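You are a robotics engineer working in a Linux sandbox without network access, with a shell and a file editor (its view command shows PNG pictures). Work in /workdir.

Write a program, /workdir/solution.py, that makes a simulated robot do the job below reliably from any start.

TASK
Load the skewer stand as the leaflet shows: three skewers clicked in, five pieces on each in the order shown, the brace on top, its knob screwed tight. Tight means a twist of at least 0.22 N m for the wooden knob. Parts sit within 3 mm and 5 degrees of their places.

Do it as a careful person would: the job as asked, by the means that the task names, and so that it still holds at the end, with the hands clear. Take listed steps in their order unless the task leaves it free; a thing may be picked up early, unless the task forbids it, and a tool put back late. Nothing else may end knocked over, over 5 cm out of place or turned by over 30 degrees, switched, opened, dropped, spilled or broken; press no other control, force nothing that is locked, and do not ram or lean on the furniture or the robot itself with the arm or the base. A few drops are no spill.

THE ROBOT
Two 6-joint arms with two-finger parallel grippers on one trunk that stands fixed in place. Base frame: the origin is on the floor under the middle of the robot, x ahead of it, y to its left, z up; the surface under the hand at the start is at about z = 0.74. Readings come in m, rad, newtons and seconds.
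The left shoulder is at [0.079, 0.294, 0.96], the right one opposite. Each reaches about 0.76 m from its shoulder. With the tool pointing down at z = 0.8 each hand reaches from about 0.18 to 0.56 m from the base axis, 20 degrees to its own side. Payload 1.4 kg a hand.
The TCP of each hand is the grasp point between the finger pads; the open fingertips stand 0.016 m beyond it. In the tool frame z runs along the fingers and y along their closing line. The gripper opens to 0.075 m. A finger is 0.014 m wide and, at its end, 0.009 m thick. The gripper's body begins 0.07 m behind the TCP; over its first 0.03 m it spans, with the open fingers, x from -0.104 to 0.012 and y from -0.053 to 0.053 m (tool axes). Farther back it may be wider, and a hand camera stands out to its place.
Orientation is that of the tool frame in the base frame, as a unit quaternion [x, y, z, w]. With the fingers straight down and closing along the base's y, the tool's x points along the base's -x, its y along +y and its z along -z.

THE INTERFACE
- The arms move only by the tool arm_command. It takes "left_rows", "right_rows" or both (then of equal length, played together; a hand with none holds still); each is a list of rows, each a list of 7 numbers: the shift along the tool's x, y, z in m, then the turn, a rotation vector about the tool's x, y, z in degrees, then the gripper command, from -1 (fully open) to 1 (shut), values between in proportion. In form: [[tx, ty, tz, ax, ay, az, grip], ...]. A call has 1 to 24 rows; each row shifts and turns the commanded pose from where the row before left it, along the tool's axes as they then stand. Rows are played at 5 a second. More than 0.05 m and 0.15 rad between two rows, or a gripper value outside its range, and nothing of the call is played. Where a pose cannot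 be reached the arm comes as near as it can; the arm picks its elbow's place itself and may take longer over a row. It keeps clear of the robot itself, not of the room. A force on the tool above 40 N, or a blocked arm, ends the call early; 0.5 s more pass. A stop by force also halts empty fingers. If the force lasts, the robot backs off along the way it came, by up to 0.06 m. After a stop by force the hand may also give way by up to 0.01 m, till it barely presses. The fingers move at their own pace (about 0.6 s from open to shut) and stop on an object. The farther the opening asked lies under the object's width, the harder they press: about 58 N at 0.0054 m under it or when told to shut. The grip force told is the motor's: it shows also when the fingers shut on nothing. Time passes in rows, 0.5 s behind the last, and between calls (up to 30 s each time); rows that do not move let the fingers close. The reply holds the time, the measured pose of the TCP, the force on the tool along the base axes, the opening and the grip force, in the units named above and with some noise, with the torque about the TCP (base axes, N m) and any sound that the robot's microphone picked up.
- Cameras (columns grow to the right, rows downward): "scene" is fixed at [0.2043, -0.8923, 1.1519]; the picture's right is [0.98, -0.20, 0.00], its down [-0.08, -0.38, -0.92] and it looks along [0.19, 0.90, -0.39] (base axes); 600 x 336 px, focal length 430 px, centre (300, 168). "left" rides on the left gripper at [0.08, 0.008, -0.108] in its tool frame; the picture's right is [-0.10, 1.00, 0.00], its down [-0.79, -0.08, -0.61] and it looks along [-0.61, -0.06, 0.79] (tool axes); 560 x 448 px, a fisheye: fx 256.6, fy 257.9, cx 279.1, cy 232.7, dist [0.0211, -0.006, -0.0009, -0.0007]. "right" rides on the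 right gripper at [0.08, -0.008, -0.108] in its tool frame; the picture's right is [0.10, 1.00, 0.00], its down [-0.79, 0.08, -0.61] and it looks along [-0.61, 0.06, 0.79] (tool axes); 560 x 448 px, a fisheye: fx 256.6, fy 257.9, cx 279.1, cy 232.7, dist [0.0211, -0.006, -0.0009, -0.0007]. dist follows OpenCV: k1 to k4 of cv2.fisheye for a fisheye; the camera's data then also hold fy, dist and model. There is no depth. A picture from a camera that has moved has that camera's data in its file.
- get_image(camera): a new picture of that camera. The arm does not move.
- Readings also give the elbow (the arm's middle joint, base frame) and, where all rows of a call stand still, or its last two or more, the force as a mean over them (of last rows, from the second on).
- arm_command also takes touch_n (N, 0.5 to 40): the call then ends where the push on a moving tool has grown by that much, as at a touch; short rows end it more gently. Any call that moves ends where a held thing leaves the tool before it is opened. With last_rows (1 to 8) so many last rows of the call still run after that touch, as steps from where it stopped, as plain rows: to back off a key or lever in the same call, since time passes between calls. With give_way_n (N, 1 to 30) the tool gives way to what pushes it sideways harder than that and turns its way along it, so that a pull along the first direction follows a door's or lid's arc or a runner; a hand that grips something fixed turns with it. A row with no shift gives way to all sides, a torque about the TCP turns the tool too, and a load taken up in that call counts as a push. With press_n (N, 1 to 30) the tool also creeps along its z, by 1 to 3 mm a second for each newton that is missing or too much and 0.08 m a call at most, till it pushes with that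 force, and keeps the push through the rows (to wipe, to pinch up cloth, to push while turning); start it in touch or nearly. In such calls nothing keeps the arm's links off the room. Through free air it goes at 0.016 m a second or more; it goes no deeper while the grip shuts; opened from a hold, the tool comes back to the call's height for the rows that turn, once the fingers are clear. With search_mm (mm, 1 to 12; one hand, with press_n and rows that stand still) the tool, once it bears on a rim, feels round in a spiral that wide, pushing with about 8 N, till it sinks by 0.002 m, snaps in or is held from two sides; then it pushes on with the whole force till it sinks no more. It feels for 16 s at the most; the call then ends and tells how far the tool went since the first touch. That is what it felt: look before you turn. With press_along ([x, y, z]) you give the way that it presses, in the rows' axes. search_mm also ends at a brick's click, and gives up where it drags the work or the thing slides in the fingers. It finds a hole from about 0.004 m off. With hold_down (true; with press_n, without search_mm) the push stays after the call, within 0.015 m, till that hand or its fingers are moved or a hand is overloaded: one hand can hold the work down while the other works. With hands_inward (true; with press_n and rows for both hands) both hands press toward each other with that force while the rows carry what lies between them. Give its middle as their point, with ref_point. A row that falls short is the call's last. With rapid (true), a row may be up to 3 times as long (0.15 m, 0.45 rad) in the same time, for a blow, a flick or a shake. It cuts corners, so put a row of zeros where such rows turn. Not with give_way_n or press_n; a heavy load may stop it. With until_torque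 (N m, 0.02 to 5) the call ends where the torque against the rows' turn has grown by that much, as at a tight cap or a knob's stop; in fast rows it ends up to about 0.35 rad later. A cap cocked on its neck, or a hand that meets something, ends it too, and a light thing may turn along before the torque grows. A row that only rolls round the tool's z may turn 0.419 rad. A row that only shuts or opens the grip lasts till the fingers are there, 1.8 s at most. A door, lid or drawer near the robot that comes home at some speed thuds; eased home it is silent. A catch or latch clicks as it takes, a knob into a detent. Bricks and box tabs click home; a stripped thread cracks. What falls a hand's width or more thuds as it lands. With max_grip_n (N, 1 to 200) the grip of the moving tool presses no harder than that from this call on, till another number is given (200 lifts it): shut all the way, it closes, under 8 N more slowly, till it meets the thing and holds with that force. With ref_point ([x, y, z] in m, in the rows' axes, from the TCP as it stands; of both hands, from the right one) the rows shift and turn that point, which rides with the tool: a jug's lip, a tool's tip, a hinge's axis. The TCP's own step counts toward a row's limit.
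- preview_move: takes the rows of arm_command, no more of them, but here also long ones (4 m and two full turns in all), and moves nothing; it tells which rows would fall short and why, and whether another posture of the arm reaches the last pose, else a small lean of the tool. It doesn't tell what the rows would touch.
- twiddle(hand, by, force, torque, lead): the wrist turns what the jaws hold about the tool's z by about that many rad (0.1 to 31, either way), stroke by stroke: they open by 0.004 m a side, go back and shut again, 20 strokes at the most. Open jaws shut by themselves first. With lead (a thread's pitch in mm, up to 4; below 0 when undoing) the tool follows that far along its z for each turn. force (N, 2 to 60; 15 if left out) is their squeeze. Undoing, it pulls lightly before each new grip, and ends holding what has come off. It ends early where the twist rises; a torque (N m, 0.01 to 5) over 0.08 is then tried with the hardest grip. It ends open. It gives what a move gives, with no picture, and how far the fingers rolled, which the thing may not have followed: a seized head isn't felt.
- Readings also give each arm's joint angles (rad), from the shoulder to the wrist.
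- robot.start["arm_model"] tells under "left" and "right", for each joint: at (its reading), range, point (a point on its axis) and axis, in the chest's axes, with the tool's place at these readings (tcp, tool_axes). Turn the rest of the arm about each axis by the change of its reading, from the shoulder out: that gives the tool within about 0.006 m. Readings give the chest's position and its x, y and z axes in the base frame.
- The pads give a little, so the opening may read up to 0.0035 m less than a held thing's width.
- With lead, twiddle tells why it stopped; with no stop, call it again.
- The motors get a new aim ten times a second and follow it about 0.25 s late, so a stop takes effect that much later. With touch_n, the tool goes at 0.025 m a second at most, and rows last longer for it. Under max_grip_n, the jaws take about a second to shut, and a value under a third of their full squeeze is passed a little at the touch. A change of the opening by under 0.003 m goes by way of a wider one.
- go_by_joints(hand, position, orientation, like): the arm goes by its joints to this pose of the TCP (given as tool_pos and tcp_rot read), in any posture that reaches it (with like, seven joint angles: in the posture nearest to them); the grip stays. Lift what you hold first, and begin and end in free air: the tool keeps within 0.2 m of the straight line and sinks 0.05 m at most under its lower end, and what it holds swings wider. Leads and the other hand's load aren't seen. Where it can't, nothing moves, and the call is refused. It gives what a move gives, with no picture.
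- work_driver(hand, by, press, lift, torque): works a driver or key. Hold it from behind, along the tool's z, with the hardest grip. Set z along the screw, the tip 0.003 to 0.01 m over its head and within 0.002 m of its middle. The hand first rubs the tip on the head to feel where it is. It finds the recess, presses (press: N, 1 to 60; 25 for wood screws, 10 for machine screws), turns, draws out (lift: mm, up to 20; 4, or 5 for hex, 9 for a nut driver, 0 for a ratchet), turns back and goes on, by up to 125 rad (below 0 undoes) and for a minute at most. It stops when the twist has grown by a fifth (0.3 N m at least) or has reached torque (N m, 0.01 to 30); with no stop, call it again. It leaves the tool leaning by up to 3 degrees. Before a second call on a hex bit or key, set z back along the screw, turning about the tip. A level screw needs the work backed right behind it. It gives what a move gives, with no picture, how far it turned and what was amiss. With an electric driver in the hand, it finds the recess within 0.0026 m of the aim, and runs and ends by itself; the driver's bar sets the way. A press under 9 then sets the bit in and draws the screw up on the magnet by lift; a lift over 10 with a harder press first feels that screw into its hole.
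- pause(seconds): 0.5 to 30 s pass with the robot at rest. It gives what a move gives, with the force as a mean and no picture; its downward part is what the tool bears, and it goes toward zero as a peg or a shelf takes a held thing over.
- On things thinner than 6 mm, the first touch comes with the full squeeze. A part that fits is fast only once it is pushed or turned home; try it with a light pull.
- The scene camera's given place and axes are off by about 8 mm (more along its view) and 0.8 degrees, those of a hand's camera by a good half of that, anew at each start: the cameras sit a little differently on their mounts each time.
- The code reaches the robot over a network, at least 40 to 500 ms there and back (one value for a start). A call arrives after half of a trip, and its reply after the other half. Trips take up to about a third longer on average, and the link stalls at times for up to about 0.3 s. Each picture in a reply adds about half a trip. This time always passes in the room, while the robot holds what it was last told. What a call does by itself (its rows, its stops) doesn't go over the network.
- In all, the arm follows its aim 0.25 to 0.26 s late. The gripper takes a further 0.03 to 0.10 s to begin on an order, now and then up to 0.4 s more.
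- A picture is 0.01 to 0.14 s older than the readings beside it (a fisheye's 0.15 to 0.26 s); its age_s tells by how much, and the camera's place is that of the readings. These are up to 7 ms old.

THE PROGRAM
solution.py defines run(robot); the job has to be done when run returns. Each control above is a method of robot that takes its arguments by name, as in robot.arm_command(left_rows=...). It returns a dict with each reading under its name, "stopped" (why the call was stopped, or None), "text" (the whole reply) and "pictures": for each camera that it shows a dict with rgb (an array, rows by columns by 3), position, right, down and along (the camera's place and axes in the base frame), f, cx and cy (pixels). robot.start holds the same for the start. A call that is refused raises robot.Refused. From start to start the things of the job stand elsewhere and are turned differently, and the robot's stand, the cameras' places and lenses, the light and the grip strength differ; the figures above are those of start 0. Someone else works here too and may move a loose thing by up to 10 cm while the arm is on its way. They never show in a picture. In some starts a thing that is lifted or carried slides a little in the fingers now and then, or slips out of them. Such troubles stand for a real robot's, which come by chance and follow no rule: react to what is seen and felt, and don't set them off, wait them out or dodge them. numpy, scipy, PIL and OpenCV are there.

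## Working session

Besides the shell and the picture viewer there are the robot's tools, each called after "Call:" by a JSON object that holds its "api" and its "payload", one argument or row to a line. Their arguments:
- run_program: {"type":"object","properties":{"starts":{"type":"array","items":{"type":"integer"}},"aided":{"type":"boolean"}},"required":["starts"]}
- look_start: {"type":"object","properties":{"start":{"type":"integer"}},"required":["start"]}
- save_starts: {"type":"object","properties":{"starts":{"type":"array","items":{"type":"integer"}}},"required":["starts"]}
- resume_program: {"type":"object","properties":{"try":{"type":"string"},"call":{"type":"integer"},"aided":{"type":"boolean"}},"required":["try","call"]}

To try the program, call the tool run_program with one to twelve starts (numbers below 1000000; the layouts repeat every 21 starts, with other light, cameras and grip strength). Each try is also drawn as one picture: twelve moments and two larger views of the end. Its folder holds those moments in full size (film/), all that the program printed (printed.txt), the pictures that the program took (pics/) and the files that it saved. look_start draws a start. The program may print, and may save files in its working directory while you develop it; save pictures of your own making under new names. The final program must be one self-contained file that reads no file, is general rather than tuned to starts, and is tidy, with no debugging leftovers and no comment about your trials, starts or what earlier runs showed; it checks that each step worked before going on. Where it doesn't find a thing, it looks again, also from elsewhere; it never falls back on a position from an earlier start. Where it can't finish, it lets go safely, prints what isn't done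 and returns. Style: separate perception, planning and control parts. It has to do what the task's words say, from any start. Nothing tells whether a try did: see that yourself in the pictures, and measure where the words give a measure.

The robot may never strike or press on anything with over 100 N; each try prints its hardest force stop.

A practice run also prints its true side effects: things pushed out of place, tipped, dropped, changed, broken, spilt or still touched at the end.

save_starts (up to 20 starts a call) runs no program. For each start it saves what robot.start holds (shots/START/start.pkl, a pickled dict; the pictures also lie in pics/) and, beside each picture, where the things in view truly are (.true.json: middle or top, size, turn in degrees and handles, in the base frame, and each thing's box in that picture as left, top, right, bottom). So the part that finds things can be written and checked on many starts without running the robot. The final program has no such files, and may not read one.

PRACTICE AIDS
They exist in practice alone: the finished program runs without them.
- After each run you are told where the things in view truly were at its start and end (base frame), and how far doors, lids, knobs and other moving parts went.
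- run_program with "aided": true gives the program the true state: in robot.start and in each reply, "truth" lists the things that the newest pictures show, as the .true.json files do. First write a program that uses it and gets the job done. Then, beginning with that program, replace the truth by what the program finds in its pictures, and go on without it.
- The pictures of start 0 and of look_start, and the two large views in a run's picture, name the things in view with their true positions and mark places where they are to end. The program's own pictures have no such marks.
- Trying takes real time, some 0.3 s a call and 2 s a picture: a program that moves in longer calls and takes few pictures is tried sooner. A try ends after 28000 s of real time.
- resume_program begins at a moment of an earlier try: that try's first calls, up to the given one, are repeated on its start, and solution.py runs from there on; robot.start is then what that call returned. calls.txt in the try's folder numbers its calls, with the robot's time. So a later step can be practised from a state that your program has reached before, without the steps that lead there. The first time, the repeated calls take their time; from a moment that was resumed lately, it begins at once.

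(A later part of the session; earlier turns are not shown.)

```bash
cd /workdir/dev; cat ov.sh; ./ov.sh 040_start300 040_start301 040_start302 040_start303 040_start304 040_start305 040_start308 040_start309; wc -l m*.py
```

```text
#!/bin/bash
# incidents of a run: ov.sh 034_start219
for d in "$@"; do echo "== $d"; grep -nE -B1 "^Setback|^Lost|heard: [^s]" /workdir/runs/$d/printed.txt | grep -E "Setback|Lost|heard" | cut -c1-110 | head -${N:-14}; done
== 040_start300
331:Setback with the sausage: it lies otherwise than it seemed
== 040_start301
== 040_start302
342:Setback with the sausage: it lies otherwise than it seemed
474:Setback with the knob: it lies otherwise than it seemed
478:Setback with the knob: it lies otherwise than it seemed
== 040_start303
166:Setback with the pork: it lies otherwise than it seemed
188:Setback with the pork: it lies otherwise than it seemed
232:Setback with the pickle: it lies otherwise than it seemed
255:Setback with the pickle: it lies otherwise than it seemed
260:Setback with the pickle: the jaws don't get round it
264:Setback with the pickle: the jaws missed it
269:Setback with the pickle: it isn't where it was
273:Setback with the pickle: it lies otherwise than it seemed
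279:Setback with the pickle: the jaws don't get round it
372:Setback with the pineapple: it isn't where it was
377:Setback with the pineapple: it lies otherwise than it seemed
400:Setback with the pineapple: it isn't where it was
== 040_start304
167:Setback with the onion: it isn't where it was
172:Setback with the onion: it lies otherwise than it seemed
176:Setback with the onion: it lies otherwise than it seemed
215:Setback with the onion: it isn't where it was
== 040_start305
228:Setback with the pickle: the jaws don't get round it
235:Setback with the pickle: the jaws don't get round it
241:Setback with the pickle: the jaws don't get round it
250:Setback with the pickle: the jaws don't get round it
281:Setback with the pickle: it lies otherwise than it seemed
287:Setback with the pickle: the jaws don't get round it
== 040_start308
385:Setback with the knob: there is no way to take it
392:Setback with the knob: it lies otherwise than it seemed
393:Setback with the knob: there is no way to take it
419:Setback with the knob: it sits askew in the jaws
== 040_start309
174:Setback with the pork: the jaws don't get round it
178:Setback with the pork: it lies otherwise than it seemed
   141 m1_geom.py
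   104 m2_kin.py
   316 m3_view.py
   687 m4_things.py
   417 m5_plan.py
   220 m6_arm.py
   471 m7_job.py
  2356 total
```

```bash
cd /workdir; ls runs/040_start300 runs/040_start300/film
```

```text
runs/040_start300:
calls.txt
film
film.png
log_00.pkl
log_01.pkl
log_02.pkl
log_03.pkl
log_04.pkl
log_05.pkl
log_06.pkl
log_07.pkl
log_08.pkl
pics
printed.txt
solution.py

runs/040_start300/film:
00_0s.png
01_48s.png
02_84s.png
03_122s.png
04_174s.png
05_243s.png
06_339s.png
07_470s.png
08_645s.png
09_756s.png
10_888s.png
11_1031s.png
```

```bash
cd /workdir/dev; cat build.sh; cat m1_geom.py m2_kin.py
```

```text
#!/bin/bash
# build.sh dev [extra dev files...]: modules + recorder + extras -> solution.py;  build.sh: the final program
cd /workdir/dev
if [ $# -gt 0 ]; then shift; cat m[0-9]*.py rec.py "$@" > ../solution.py; else cat m[0-9]*.py | grep -v '#DEV$' > ../solution.py; fi
python -m py_compile ../solution.py && wc -l ../solution.py
"""Loads the skewer stand: three skewers, five pieces on each, the brace and its knob.

Parts of this file: geometry, arm kinematics, perception, planning, control, and the job itself.
Lengths are in metres, angles in radians unless a name says otherwise.
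"""
import collections
import contextlib
import copy
import itertools

import cv2
import numpy as np
from scipy.optimize import least_squares
from scipy.sparse.csgraph import dijkstra
from scipy.spatial.transform import Rotation

# ======================================================================================
# Geometry
# ======================================================================================

MM = 0.001
DEG = np.pi / 180
UP = np.array([0.0, 0.0, 1.0])


def norm(v):
    return np.linalg.norm(v, axis=-1)


def unit(v):
    return v / (norm(v)[..., None] + 1e-12)


def ramp(x, lo, hi):
    """0 at lo, 1 at hi, flat beyond."""
    return np.clip((x - lo) / (hi - lo), 0, 1)


def wrap(angle, period=2 * np.pi):
    return (angle + period / 2) % period - period / 2


def heading(angle):
    return np.stack([np.cos(angle), np.sin(angle), np.zeros_like(angle, float)], -1)


def bearing(v):
    return np.arctan2(v[..., 1], v[..., 0])


def angle_between(a, b):
    return np.arccos(np.clip(np.sum(unit(a) * unit(b), -1), -1, 1))


def turn(vector):
    """Rotation matrices of rotation vectors."""
    vector = np.array(vector, float)
    return cv2.Rodrigues(vector)[0] if vector.ndim == 1 else Rotation.from_rotvec(vector).as_matrix()


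def turn_vector(R):
    return Rotation.from_matrix(R).as_rotvec()


def turn_onto(a, b):
    """The smallest rotation that takes direction a to direction b."""
    return turn(unit(np.cross(a, b)) * angle_between(a, b))


def about(axis, angle):
    """Rotation matrices about the x, y or z axis (0, 1, 2) for an array of angles."""
    i, j = (axis + 1) % 3, (axis + 2) % 3
    R = np.zeros(np.shape(angle) + (3, 3))
    R[..., axis, axis] = 1
    R[..., i, i] = R[..., j, j] = np.cos(angle)
    R[..., j, i] = np.sin(angle)
    R[..., i, j] = -R[..., j, i]
    return R


def apply(R, v):
    return (R @ np.asarray(v, float)[..., None])[..., 0]


def nearest_rotation(M):
    U, _, V = np.linalg.svd(np.asarray(M, float))
    return U @ V


def leaning(azimuth, tilt):
    """Tool axes with a level closing line, the fingers pointing down and by tilt toward azimuth."""
    return about(2, azimuth) @ about(1, -np.asarray(tilt)) @ np.diag([-1.0, 1.0, -1.0])


class Pose:
    """A place p and axes R; both may carry leading array dimensions."""

    def __init__(self, p, R=None):
        self.p = np.array(p, float)
        self.R = np.eye(3) if R is None else np.array(R, float)
        if self.p.shape[:-1] != self.R.shape[:-2]:
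            self.p, self.R = self.p + 0 * self.R[..., 0], self.R + 0 * self.p[..., None]

    def __matmul__(self, other):
        return Pose(self.p + apply(self.R, other.p), self.R @ other.R)

    def __getitem__(self, index):
        index = np.index_exp[index]
        return Pose(self.p[index + np.index_exp[:]], self.R[index + np.index_exp[:, :]])

    def inverse(self):
        Rt = np.swapaxes(self.R, -1, -2)
        return Pose(-apply(Rt, self.p), Rt)

    def points(self, local):
        return np.asarray(local) @ np.swapaxes(self.R, -1, -2) + self.p[..., None, :]

    def point(self, local):
        return self.p + apply(self.R, local)

    def shifted(self, shift):
        return Pose(self.p + shift, self.R)

    def nudged(self, x):
        """Shifted by x[:3] and turned in place by the rotation vector x[3:6]."""
        return Pose(self.p + x[..., :3], turn(x[..., 3:6]) @ self.R)

    def toward(self, other, fractions):
        """Poses on the straight way to other."""
        f = np.asarray(fractions)[:, None]
        return self.nudged(f * np.r_[other.p - self.p, turn_vector(other.R @ self.R.T)])

    @property
    def axis(self):
        return self.R[..., 2]


def stack(poses):
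    return Pose([pose.p for pose in poses], [pose.R for pose in poses])


# ======================================================================================
# Arm kinematics
# ======================================================================================

class Kinematics:
    """Closed-form kinematics of one arm, with a model of how its true pose differs from its readings."""

    JOINT_AXES = (2, 1, 1, 1, 0, 2)
    SQUARE = np.array([0, 0, np.pi / 2, np.pi / 2, np.pi / 2, 0])
    ERROR_SPREAD = np.r_[np.array([1.5, 1.5, 1.5, 2.5, 2.5, 4.0, 0.3, 0.3, 0.8]) * DEG, [10 * MM] * 3]

    def __init__(self, model, chest):
        self.joints = [i for i, axis in enumerate(model["axis"]) if any(axis)]
        at, limits, points, axes = (np.array(model[k], float)[self.joints]
                                    for k in ("at", "range", "point", "axis"))
        self.low, self.high = limits.T
        self.start = Pose(model["tcp"] + chest, nearest_rotation(np.transpose(model["tool_axes"])))
        carried, hinge, self.sign = Pose(np.zeros(3)), [], np.ones(6)
        for i in range(6):
            hinge.append(carried.point(points[i] + chest))
            self.sign[i] = np.sign(apply(carried.R, axes[i])[self.JOINT_AXES[i]])
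            R = turn(unit(axes[i]) * (self.SQUARE[i] - at[i]))
            carried = carried @ Pose((np.eye(3) - R) @ (points[i] + chest), R)
        tool = carried @ self.start
        wrist = np.array([hinge[5][0], hinge[5][1], hinge[4][2]])
        self.base = hinge[0]
        self.links = np.diff([*hinge[:4], wrist], axis=0) * [1, 0, 1]
        self.flange = Pose(tool.p - wrist, tool.R)
        self.error = np.zeros(len(self.ERROR_SPREAD))

    def _plane(self, q):
        """Joint turns, and shoulder, elbow, forearm's end and wrist in the arm's upright plane."""
        t = (q - self.SQUARE) * self.sign
        pitch = np.concatenate([0 * t[..., :1], np.cumsum(t[..., 1:4], -1)], -1)
        return t, pitch[..., 3], np.cumsum(apply(about(1, pitch), self.links), -2)

    @staticmethod
    def stretch(q):
        """From 0 for a well bent elbow to 1 for one so straight that the arm no longer follows its commands closely."""
        return ramp(q[..., 2], 0.95, 0.55)

    def forward(self, q):
        t, pitch, corners = self._plane(q)
        swing = about(2, t[..., 0])
        R = swing @ about(1, pitch) @ about(0, t[..., 4]) @ about(2, t[..., 5])
        return Pose(self.base + apply(swing, corners[..., 3, :]), R) @ self.flange

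    def forearm(self, q):
        """Points along the forearm and the wrist."""
        t, _, corners = self._plane(q)
        blend = np.array([[0, 0.5, 0.5, 0], [0, 0.25, 0.75, 0], [0, 0, 1, 0], [0, 0, 0, 1]])
        return Pose(self.base + self.error[9:], about(2, t[..., 0])).points(blend @ corners)

    def inverse(self, tool):
        """Joint angles for tool poses, and how far inside its limits each posture is (below 0: out of reach)."""
        wrist = tool @ self.flange.inverse()
        swing = bearing(wrist.p - self.base)
        M = about(2, -swing) @ wrist.R
        pitch = np.arctan2(M[..., 0, 2], M[..., 2, 2])
        side = -np.arcsin(np.clip(M[..., 1, 2], -1, 1))
        roll = np.arctan2(M[..., 1, 0], M[..., 1, 1])
        d = apply(about(2, -swing), wrist.p - self.base) - self.links[0] - apply(about(1, pitch), self.links[3])
        upper, fore, span = norm(self.links[1]), norm(self.links[2]), norm(d)
        bend = np.arccos(np.clip((span ** 2 - upper ** 2 - fore ** 2) / (2 * upper * fore), -1, 1))
        rest = np.arctan2(self.links[1:3, 0], self.links[1:3, 2])
        shoulder = (np.arctan2(d[..., 0], d[..., 2]) - rest[0]
                    - np.arctan2(fore * np.sin(bend), upper + fore * np.cos(bend)))
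        elbow = bend - rest[1] + rest[0]
        t = np.stack([swing, shoulder, elbow, pitch - shoulder - elbow, side, roll], -1)
        q = self.SQUARE + wrap(t) * self.sign
        room = np.minimum(q - self.low, self.high - q).min(-1)
        return q, np.minimum(room, 8 * (upper + fore - span))

    def body_gap(self, q):
        """How far the gripper and its camera are from where the robot halts them for the sake of its own body."""
        centres = self.forward(q).points([[-0.034, 0, -0.046], [-0.05, 0, -0.056], [0.072, 0, -0.122]])
        outside = centres[..., ::2] - [0.165, 0.86]
        from_stand = norm(np.maximum(outside, 0)) + np.minimum(outside.max(-1), 0) - [0.069, 0.069, 0.022]
        return np.minimum(from_stand.min(-1), norm((centres[..., 2, :] - self.base)[..., :2]) - 0.085)

    def play(self, q, error=None):
        """True joint angles minus readings: fixed offsets, and sag under the arm's own weight."""
        error = self.error if error is None else error
        _, pitch, corners = self._plane(q)
        out = corners[..., 0]
        hand = out[..., 3] - 0.08 * np.sin(pitch)
        centres = np.stack([(out[..., 0] + out[..., 1]) / 2, (out[..., 1] + out[..., 2]) / 2, hand], -1)
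        weights = np.triu([[14.0, 10.0, 15.0]] * 3)
        torque = ((centres[..., None, :] - out[..., :3, None]) * weights).sum(-1) - [7.0, 5.5, 0.8]
        sag = np.zeros(np.shape(q))
        sag[..., 1:4] = torque * error[6:9] * self.sign[1:4]
        return error[:6] + sag

    def true_pose(self, q, error=None):
        error = self.error if error is None else error
        return self.forward(q + self.play(q, error)).shifted(error[9:])

    def readings_for(self, tool):
        """The readings at which the tool truly has the given poses, and the room left to the limits."""
        q, room = self.inverse(tool.shifted(-self.error[9:]))
        q = q - self.play(q - self.play(q))
        return q, np.min([room + 0.05 * (room > 0), self.inverse(self.forward(q))[1], 0.035 + 14 * self.body_gap(q)], 0)
```

```bash
cd /workdir/dev; cat m7_job.py
```

```text
# ======================================================================================
# The job
# ======================================================================================

# Hand, place, azimuth and tilt (degrees) of the poses from which the table is surveyed.
LOOKOUTS = [("left", 0.28, 0.26, 1.0, -10, 0), ("right", 0.30, -0.40, 0.99, 0, 0), ("right", 0.44, -0.34, 0.98, 20, 12),
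            ("right", 0.42, -0.12, 0.99, 45, 15), ("right", 0.30, -0.17, 1.0, 15, 0), ("right", 0.27, -0.27, 0.90, 35, 10),
            ("right", 0.27, -0.42, 0.99, -15, 0), ("left", 0.46, 0.22, 0.98, -10, 15), ("left", 0.48, 0.20, 0.87, -30, 25),
            ("left", 0.31, 0.14, 0.87, -40, 12), ("left", 0.30, 0.10, 0.99, -40, 10), ("left", 0.40, 0.0, 0.99, -45, 22)]
# Changes of the joint angles by which further rounds see the table from elsewhere.
VARIATIONS = np.array([[0, 0, 0, 0, 0, 0], [0.12, -0.05, 0, -0.2, 0, 0.15], [-0.12, -0.1, -0.1, 0.1, 0, -0.15]])
PARKS = {"left": Pose([0.28, 0.36, 0.99], leaning(0.0, 0.0)), "right": Pose([0.27, -0.42, 0.99], leaning(-15 * DEG, 0.0))}

# How a kind is handled: the grip force, how exactly it is aimed, how far aside it is tried next,
# the force that counts as a touch, and how far beyond its place it is pushed.
Handling = collections.namedtuple("Handling", "grip tolerance aside touch push")
HANDLING = {**{kind: Handling(25, 1.2 * MM, 3 * MM, 9, 0) for kind in PIECES},
            SKEWER: Handling(200, 0.8 * MM, 2.5 * MM, 15, 15 * MM),
            BRACE: Handling(200, 0.6 * MM, 1.2 * MM, 8, 5 * MM),
            KNOB: Handling(200, 0.6 * MM, 1.6 * MM, 8, 4 * MM)}
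CLEARANCE = 7 * MM
PITCH = 1.25 * MM
TIGHT = 0.33
PATIENCE = 20
# What the fits raise when a picture shows nothing of what they expect.
MISREADINGS = (ValueError, IndexError, ArithmeticError, cv2.error)


class Setback(Exception):
    """A step that didn't work and has to be begun anew."""


class Surprise(Setback):
    """A setback after which the whole table has to be looked over again."""


class Job:
    def __init__(self, robot):
        readings = dict(robot.start)
        self.robot = robot  #DEV
        self.hands = {side: Hand(robot, side, readings) for side in ("left", "right")}
        self.kins = {side: hand.kin for side, hand in self.hands.items()}
        self.lookouts = [(self.hands[side], self.kins[side].inverse(Pose(place, leaning(azimuth * DEG, tilt * DEG)))[0])
                         for side, *place, azimuth, tilt in LOOKOUTS]
        self.variations = itertools.cycle(VARIATIONS)
        self.scene, self.tight, self.knocks, self.blanks = None, False, 0, 0

    # ---- The steps in their order ----

    def work(self):
        self.survey()
        self.load_stand()

    def load_stand(self):
        tries = collections.Counter()
        while not self.tight:
            kind = self.scene.next_kind or KNOB
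            tries[kind] += 1
            if tries[kind] > PATIENCE:
                raise Setback(f"no headway with the {kind.name}")
            if self.blanks > len(VARIATIONS):
                raise Setback(f"no {kind.name} is to be had")
            if self.knocks > 2:
                raise Setback("something unseen is in the way")
            try:
                self.advance()
            except Setback as setback:
                print(f"Setback with the {kind.name}: {setback}")
                self.recover(isinstance(setback, Surprise))
            except MISREADINGS as fault:
                import traceback; traceback.print_exc()  #DEV
                print(f"Lost track of the {kind.name}: {fault}")
                self.recover(True)

    def advance(self):
        """Moves one thing, as a rule onto the stand; when all are there, tightens the knob."""
        scene, kind = self.scene, self.scene.next_kind
        hand = next((hand for hand in self.hands.values() if hand.load), None)
        transfer = homing(self.kins, {side: hand.kin for side, hand in self.hands.items() if not hand.load}, scene)
        if transfer:
            self.carry_stand(self.hands[transfer.side], transfer)
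        elif hand:
            self.bring(hand, open_goals(scene, kind) if hand.load.kind is SKEWER else table_goals(scene, hand.load.kind))
        elif kind is None:
            self.tighten()
        else:
            transfer = next_transfer(self.kins, scene, kind)
            self.blanks = 0 if transfer else self.blanks + 1
            if transfer is None:
                raise Surprise("there is no way to take it" if scene.of_kind(kind) else "it isn't to be seen")
            print('[%d %.0fs]' % (self.robot.n, self.hands['left'].readings['clock']), transfer.thing.kind.name, transfer.side, transfer.thing.pose.p / MM, 'to', transfer.end.p / MM, 'cost %.2f' % transfer.cost, 'tilt %.0f hold %.0f' % (angle_between(transfer.grasp.axis, -UP) / DEG, np.arcsin(-transfer.hold.R[2, 0]) / DEG))  #DEV
            self.pick(self.hands[transfer.side], transfer)
            self.bring(self.hands[transfer.side], [transfer.goal])

    def recover(self, look_round):
        """Gets the hands clear after a setback, and forgets a load that has gone."""
        for hand in self.hands.values():
            if hand.load and not hand.grips(hand.load.kind):
                hand.load, look_round = None, True
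            for _ in range(6):
                if min(Obstacles(self.scene).arm_gaps(hand.kin, hand.q, hand.spheres())) < 0.01:
                    hand.line(hand.tool.shifted(0.025 * UP), touch_n=15)
        if look_round:
            self.search()

    def finish(self):
        """Puts down whatever is still held and takes the hands away."""
        for hand in self.hands.values():
            with contextlib.suppress(Setback):
                if hand.load:
                    self.bring(hand, table_goals(self.scene, hand.load.kind, lying=hand.load.kind is SKEWER))
            with contextlib.suppress(Setback):
                self.park(hand)

    def not_done(self):
        if self.scene is None:
            return ["everything"]
        lacking = [f"{self.scene.lacking(kind)} x {kind.name}" for kind in WANTED if self.scene.lacking(kind)]
        return lacking + ["tightening the knob"] * (not self.tight)

    # ---- Looking ----

    def survey(self):
        """Looks the table over with both hands, and from that finds the cameras' and the arms' errors and the scene."""
        for rounds_left, variation in zip((2, 1, 0), VARIATIONS):
            views = []
            for hand, posture in self.lookouts:
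                hand.kin.error = 0 * hand.kin.error
                hand.through([posture + variation / 3])
                views.append(hand.look())
            for hand in self.hands.values():
                own = [view for view in views if view.kin is hand.kin]
                hand.mount = fit_mount(own)
                for view in own:
                    view.remount(hand.mount)
            stand, boards, steady = calibrate(views)
            if len(boards) == len(BOARD_SIZES) and (steady or not rounds_left):
                self.scene = Scene(views, stand, boards)
                print('survey', self.robot.n, 'stand', stand.p / MM, {k.name: len(self.scene.of_kind(k)) for k in WANTED})  #DEV
                return
        raise Setback("the stand and the boards weren't found")

    def search(self):
        """Looks the table over again, each time from other places, and finds the stand and all loose things anew."""
        views, variation = [], next(self.variations)
        for hand, posture in sorted(self.lookouts, key=lambda lookout: lookout[0].side):
            with contextlib.suppress(Setback):
                hand.opening = hand.opening if hand.load else hand.WIDEST
                self.travel(hand, self.clear_posture(hand, posture + variation))
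                self.robot.tag = 'search'  #DEV
                views.append(hand.past_the_load(hand.look()))
        if views:
            self.scene.renew(views)
        print('search', self.robot.n, len(views), {k.name: len(self.scene.of_kind(k)) for k in WANTED})  #DEV

    def clear_posture(self, hand, posture):
        """The posture, or one a little higher at which the hand is well clear of everything."""
        postures, room = hand.kin.readings_for(hand.kin.true_pose(posture).shifted(np.outer([0, 0.03, 0.06], UP)))
        clear = (room > 0.03) & (np.min(Obstacles(self.scene).arm_gaps(hand.kin, postures, hand.spheres()), 0) > 0.025)
        if not clear.any():
            raise Setback("there is no room to look from there")
        return postures[clear.argmax()]

    def see_stand(self, hand, view):
        stand = self.scene.stand_in(hand.past_the_load(view))
        if stand is None:
            raise Surprise("the stand doesn't show as it should")
        return stand

    def see_load(self, hand, view):
        """Updates how the load sits in the jaws."""
        self.check(hand)
        fit = fit_in_hand(view, hand.load)
        print('    in hand', (view.tool.inverse().point(fit.pose.p) - hand.load.taken.p) / MM, fit.x[3:] / DEG, 'agree %.2f' % fit.agreement)  #DEV
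        if fit.agreement > 0.25:
            hand.load.pose = view.tool.inverse() @ fit.pose

    # ---- Moving ----

    def check(self, hand, stopped=None):
        if hand.load and not hand.grips(hand.load.kind):
            raise Surprise("it slipped out of the jaws")
        if stopped and "passed its limit" in stopped:
            self.knocks += 1
            raise Surprise(stopped)
        if stopped:
            raise Setback(stopped)

    def move(self, hand, posture):
        for margin in (0.028, 0.016, 0.008):
            way = route(hand.kin, hand.q, posture, Obstacles(self.scene), hand.spheres(), margin)
            if way is not None:
                return self.check(hand, hand.through(way, 1.5 * margin))
        raise Setback("no free way")

    def park(self, hand):
        if norm(hand.tool.p - PARKS[hand.side].p) > 0.03:
            self.move(hand, hand.kin.readings_for(PARKS[hand.side])[0])

    def travel(self, hand, posture):
        """Moves a hand through free air, with the other one out of the way."""
        for other in self.hands.values():
            if other is not hand:
                self.park(other)
        self.move(hand, posture)

    # ---- Taking ----

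    def pick(self, hand, transfer):
        scene, thing, kind = self.scene, transfer.thing, transfer.thing.kind
        thing.pose = kind.like(thing.pose, transfer.grasp @ transfer.hold.inverse())
        hold = thing.pose.inverse() @ transfer.grasp
        hand.opening = kind.opening
        scene.tried.append(transfer.grasp)
        self.travel(hand, hand.kin.readings_for(backed_off(transfer.grasp, HOVER))[0])
        self.robot.tag = 'hover ' + kind.name  #DEV
        view = hand.look()
        scene.update(view)
        seen = thing in scene.loose and scene.examine(view, thing)
        if thing not in scene.loose:
            raise Setback("it isn't where it was")
        grasp = thing.pose @ hold
        moved = norm(grasp.p - transfer.grasp.p) > 0.015 or angle_between(grasp.axis, transfer.grasp.axis) > 15 * DEG
        if moved or np.isinf(grasping(hand.kin, Obstacles(scene, [thing]), kind, grasp[None], -LEAST)[0]):
            raise Setback("it lies otherwise than it seemed")
        seen = self.reach(hand, kind, seen, hold)
        held = hand.tool.inverse() @ seen
        hand.jaws(0, max_grip_n=HANDLING[kind].grip)
        print('    gap %.1f' % (hand.gap / MM), 'held', (held.p - hold.inverse().p) / MM)  #DEV
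        if not hand.grips(kind):
            hand.jaws(kind.opening)
            hand.line(backed_off(hand.tool, HOVER))
            raise Setback("the jaws missed it")
        hand.load = Load(kind, squared(kind, held, hand.gap))
        scene.loose.remove(thing)
        self.check(hand, hand.line(hand.tool.shifted(LIFT * UP)))

    def reach(self, hand, kind, pose, hold):
        """Brings the open jaws round a thing near pose, and returns its pose as seen from there.

        If they are stopped, it tries once more with their wide side farther from the table.
        """
        spread = (2, 2, 1, 1, 1, 1) if kind is SKEWER else (2.5, 2.5, 2.5, 1.5, 1.5, 3)
        for hold in (hold, hold @ Pose([3 * MM, 0, 0])):
            grasp = pose @ hold
            self.check(hand, hand.line(backed_off(grasp, 0.022)))
            hand.centre(grasp)
            hand.close_in(grasp)
            self.robot.tag = 'at ' + kind.name  #DEV
            view = self.scene.past_the_others(hand.look(), pose.p)
            fit = max((refit(view, kind, pose, spread, roughly=roughly) for roughly in (False, True)), key=lambda fit: fit.merit)
            pose = fit.pose if fit.agreement > 0.4 else pose
            grasp = pose @ hold
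            print('    at', fit.x[:3] / MM, fit.x[3:] / DEG, 'agree %.2f' % fit.agreement, 'short', hand.short_of(grasp) / MM)  #DEV
            if hand.short_of(grasp)[2] < 9 * MM:
                hand.centre(grasp)
                if abs(hand.short_of(grasp)[2]) > 3 * MM:
                    hand.close_in(grasp)
                    hand.centre(grasp)
                if np.all(abs(hand.short_of(grasp)) < np.array([4, 6, 6]) * MM):
                    return pose
        hand.line(backed_off(hand.tool, HOVER))
        raise Setback("the jaws don't get round it")

    def carry_stand(self, hand, transfer):
        """Lifts the stand by its stud and sets it down at the transfer's end."""
        print('[%d] carry stand' % self.robot.n, hand.side, self.scene.stand.p / MM, 'to', transfer.end.p / MM, 'turn %.0f' % (turn_vector(transfer.end.R @ self.scene.stand.R.T)[2] / DEG), 'cost %.2f' % transfer.cost, 'tilt %.0f' % (angle_between(transfer.grasp.axis, -UP) / DEG))  #DEV
        hand.opening = STUD.opening
        self.scene.tried.append(transfer.grasp)
        self.travel(hand, hand.kin.readings_for(backed_off(transfer.grasp, HOVER))[0])
        self.robot.tag = 'hover stud'  #DEV
        stand = self.see_stand(hand, hand.look())
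        hand.line(stand @ transfer.hold, touch_n=12)
        hand.centre(stand @ transfer.hold)
        hand.jaws(0, max_grip_n=200)
        print('    gap %.1f' % (hand.gap / MM), 'err', (hand.tool.p - (stand @ transfer.hold).p) / MM, hand.read('contact_force'))  #DEV
        if hand.grips(STUD):
            carry = transfer.end @ self.scene.stand.inverse()
            first, last = hand.tool, carry @ hand.tool
            for stop in (first.shifted(LIFT * UP), last.shifted(LIFT * UP), last):
                hand.line(stop, touching=True)
                print('    carried', (hand.tool.p - stop.p) / MM, hand.read('contact_force'), 'gap %.1f' % (hand.gap / MM))  #DEV
            self.scene = self.scene.with_stand_at(transfer.end)
        hand.jaws(STUD.opening)
        hand.line(backed_off(hand.tool, 0.04))
        self.search()

    # ---- Placing ----

    def bring(self, hand, goals):
        """Takes the load to the best of the goals and leaves it there."""
        kind, obstacles, hold = hand.load.kind, Obstacles(self.scene), hand.load.pose.inverse()
        for least in (LEAST, -2 * LEAST):
            options = [(*(column[0] for column in placing(hand.kin, obstacles, kind, hold[None], goal, least)), goal)
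                       for goal in goals]
            first, last, cost, goal = min(options, key=lambda option: option[2], default=(None, None, np.inf, None))
            if np.isfinite(cost):
                break
        else:
            raise Setback("it can't be put there as it is held")
        self.travel(hand, hand.kin.readings_for(first @ hold)[0])
        if goal.seat is None:
            self.set_down(hand, last)
        else:
            self.fit_on(hand, goal, (last.p - (self.scene.stand @ goal.seat).p)[2])

    def let_go(self, hand):
        kind, hand.load = hand.load.kind, None
        hand.jaws(kind.opening)
        self.check(hand, hand.line(backed_off(hand.tool, 0.04)))

    def set_down(self, hand, pose):
        kind = hand.load.kind
        self.robot.tag = 'set down ' + kind.name  #DEV
        self.see_load(hand, hand.look())
        for _ in range(2):
            if (hand.tool @ hand.load.pose).p[2] > pose.p[2] + 4 * MM:
                hand.line(pose.shifted(-3 * MM * UP) @ hand.load.pose.inverse(), touching=True, touch_n=8)
        self.check(hand)
        print('    set down', ((hand.tool @ hand.load.pose).p - pose.p) / MM)  #DEV
        self.scene.loose.append(Thing(kind, rested(kind, pose)))
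        self.let_go(hand)

    def align(self, hand, goal, aside):
        """Sets the load's foot over its mate, or by aside (away from the camera, to its right) beside it; returns that place."""
        kind = hand.load.kind
        tolerance = HANDLING[kind].tolerance
        for _ in range(5):
            self.robot.tag = 'over ' + kind.name  #DEV
            view = hand.look()
            self.see_load(hand, view)
            if kind in (BRACE, KNOB) and hand.load.askew:
                raise Setback("it sits askew in the jaws")
            seat = self.see_stand(hand, view) @ goal.seat
            ahead = unit((hand.foot - view.pose.p) * [1, 1, 0])
            mouth = seat.point((goal.mouth - goal.seat.p[2]) * UP) + aside @ [ahead, np.cross(ahead, UP)]
            pose, miss = hand.tool @ hand.load.pose, mouth - hand.foot_at(hand.dipped(mouth[2]))
            yaw = bearing(seat.R[:, 0]) if kind is BRACE else None
            print('    miss', miss[:2] / MM, 'height %.1f lean %.1f' % ((hand.foot - mouth)[2] / MM, angle_between(pose.axis, UP) / DEG))  #DEV
            lean = angle_between(pose.axis, UP) > (5 if kind in PIECES else 3) * DEG
            if lean or hand.foot[2] - mouth[2] > 16 * MM or norm(miss[:2]) > 7 * MM:
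                R = turn_onto(pose.axis, UP) @ pose.R
                R = R if yaw is None else about(2, wrap(yaw - bearing(R[:, 0]), kind.symmetry)) @ R
                self.check(hand, hand.line(Pose(mouth + CLEARANCE * UP - kind.foot, R) @ hand.load.pose.inverse()))
                hand.aim_at(mouth, 2 * tolerance, yaw)
            else:
                hand.aim_at(mouth, tolerance, yaw)
                if norm(miss[:2]) < 4 * tolerance:
                    break
        return mouth

    def fit_on(self, hand, goal, rise):
        """Puts the load on its mate, lets go of it at rise above its seat, and sees that it is there."""
        scene, kind = self.scene, hand.load.kind
        depth = goal.mouth - goal.seat.p[2] - kind.foot[2] - rise
        for aside in np.array([(0, 0), (0, 0), (1, 0), (-1, 0), (0, 1), (0, -1)]) * HANDLING[kind].aside:
            mouth = self.align(hand, goal, aside)
            entered = self.enter(hand, mouth, depth)
            self.check(hand)
            if entered:
                break
            hand.load = Load(kind, hand.load.pose, bumped=True)
            hand.relax()
            hand.line(hand.tool.shifted((mouth[2] + CLEARANCE + 3 * MM - hand.foot[2]) * UP))
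        else:
            raise Setback("it doesn't go on")
        thing = Thing(kind, goal.seat.shifted(rise * UP * (kind is KNOB)))
        scene.fitted.append(thing)
        hand.heard = ""
        self.let_go(hand)
        self.robot.tag = 'done ' + kind.name  #DEV
        if "pop" in hand.heard or not scene.shows(hand.look(), thing):
            scene.fitted.remove(thing)
            if not kind.skin:
                scene.loose.append(Thing(kind, scene.stand @ thing.pose))
            raise Surprise("it didn't stay in its place")

    def enter(self, hand, mouth, depth):
        """Lowers the load onto its mate; returns whether it went on. Friction in the arm may feign a touch."""
        kind, handling = hand.load.kind, HANDLING[hand.load.kind]
        hand.heard = ""
        hand.dip(mouth[2] - 6 * MM, touching=True)
        print('    dipped %.1f' % ((mouth[2] - hand.foot[2]) / MM), 'off', (hand.foot - mouth)[:2] / MM, 'F', hand.read('contact_force'))  #DEV
        if kind is KNOB:
            return self.start_thread(hand, mouth)
        reached = -np.inf
        for _ in range(4):
            before, force = reached, handling.touch * (1.7 if reached > 7 * MM else 1)
            reached = hand.lower(mouth, depth + handling.push, force)
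            if self.is_home(hand, reached - depth) or reached < before + 1.5 * MM:
                break
        threaded = kind in PIECES and reached > kind.height + 4 * MM
        return (threaded or self.is_home(hand, reached - depth)) and norm((hand.foot - mouth)[:2]) < 0.01

    @staticmethod
    def is_home(hand, beyond):
        if hand.load.kind is SKEWER:
            return "snap" in hand.heard or "click" in hand.heard
        return beyond > (-8 * MM if hand.load.kind in PIECES else -3.5 * MM)

    def start_thread(self, hand, mouth):
        """Turns the knob under a light push; returns whether it has sunk onto the stud."""
        before, tool = hand.foot[2], hand.tool.shifted(mouth - (LEAD_IN + 3 * MM) * UP - hand.foot)
        hand.spin(tool, mouth, -110 * DEG, touching=True)
        after = hand.foot[2]
        print('    thread: below mouth %.1f then %.1f' % ((mouth[2] - before) / MM, (mouth[2] - after) / MM), hand.read('contact_force'))  #DEV
        if mouth[2] - after > (3 * MM if before - after > 3.5 * MM else 4.5 * MM):
            return True
        hand.relax()
        stopped = hand.line(hand.tool.shifted(0.012 * UP), touching=True)
        print('    pulled %.1f' % ((hand.foot[2] - after) / MM), hand.read('contact_force'))  #DEV
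        if hand.foot[2] - after < 4.5 * MM and not stopped:
            hand.line(hand.tool.shifted(-MM * UP), touching=True)
            return True
        hand.spin(hand.tool, mouth, 110 * DEG)
        return False

    # ---- Tightening ----

    def tighten(self):
        """Screws the knob down stroke by stroke, and measures the twist that it bears."""
        scene, knob = self.scene, self.scene.fitted[-1]
        planned = (scene.stand @ knob.pose).p
        stroke = best_stroke(self.kins, scene, planned)
        if stroke is None:
            raise Setback("no hand can turn it")
        hand, first, angle = self.hands[stroke[0]], *stroke[1:]
        hand.opening = KNOB.opening
        self.travel(hand, hand.kin.readings_for(first.shifted(0.02 * UP))[0])
        self.robot.tag = 'tighten'  #DEV
        view = hand.look()
        centre = (self.see_stand(hand, view) @ knob.pose).p
        first = first.shifted(centre - planned)
        print('[%d] tighten' % self.robot.n, hand.side, 'angle %.2f tilt %.0f' % (angle, angle_between(first.axis, -UP) / DEG), centre / MM)  #DEV
        self.check(hand, hand.line(first))
        for _ in range(int(44 / angle) + 1):
            hand.jaws(0, max_grip_n=200)
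            if not hand.grips(KNOB):
                scene.fitted.remove(knob)
                break
            sink = np.clip(knob.pose.p[2] + KNOB.foot[2] - BRACE_TOP, 0, PITCH * angle / (2 * np.pi))
            stopped = hand.spin(first, centre, -angle, sink, touching=True, until_torque=0.3)
            print('    stroke', (hand.tool.p - TABLE * UP) / MM, 'F', hand.read('contact_force'), 'M', hand.read('moment'))  #DEV
            first, knob.pose = first.shifted(-sink * UP), knob.pose.shifted(-sink * UP)
            self.tight = bool(stopped) and hand.wind_up(centre, TIGHT) > TIGHT
            if self.tight:
                hand.spin(hand.tool, centre, 0.005)
                break
            hand.jaws(KNOB.opening)
            back = (bearing(first.R[:, 1]) - bearing(hand.tool.R[:, 1]) + 0.3) % (2 * np.pi) - 0.3
            hand.spin(Pose(centre, about(2, -back)) @ first.shifted(-centre), centre, back, stride=0.04)
        hand.jaws(KNOB.opening)
        hand.line(hand.tool.shifted(0.025 * UP))
        self.robot.tag = 'tight'  #DEV
        hand.look()  #DEV
        if not self.tight:
            raise (Surprise if scene.lacking(KNOB) else Setback)("it doesn't get tight")


def run(robot):
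    job = Job(robot)
    try:
        job.work()
    except (Setback, robot.Refused, *MISREADINGS) as trouble:
        import traceback; traceback.print_exc()  #DEV
        print(f"Giving up: {trouble}")
    if job.scene:
        job.finish()
    print("Not done: " + ", ".join(job.not_done()) if job.not_done() else "The stand is loaded and its knob is tight.")
```

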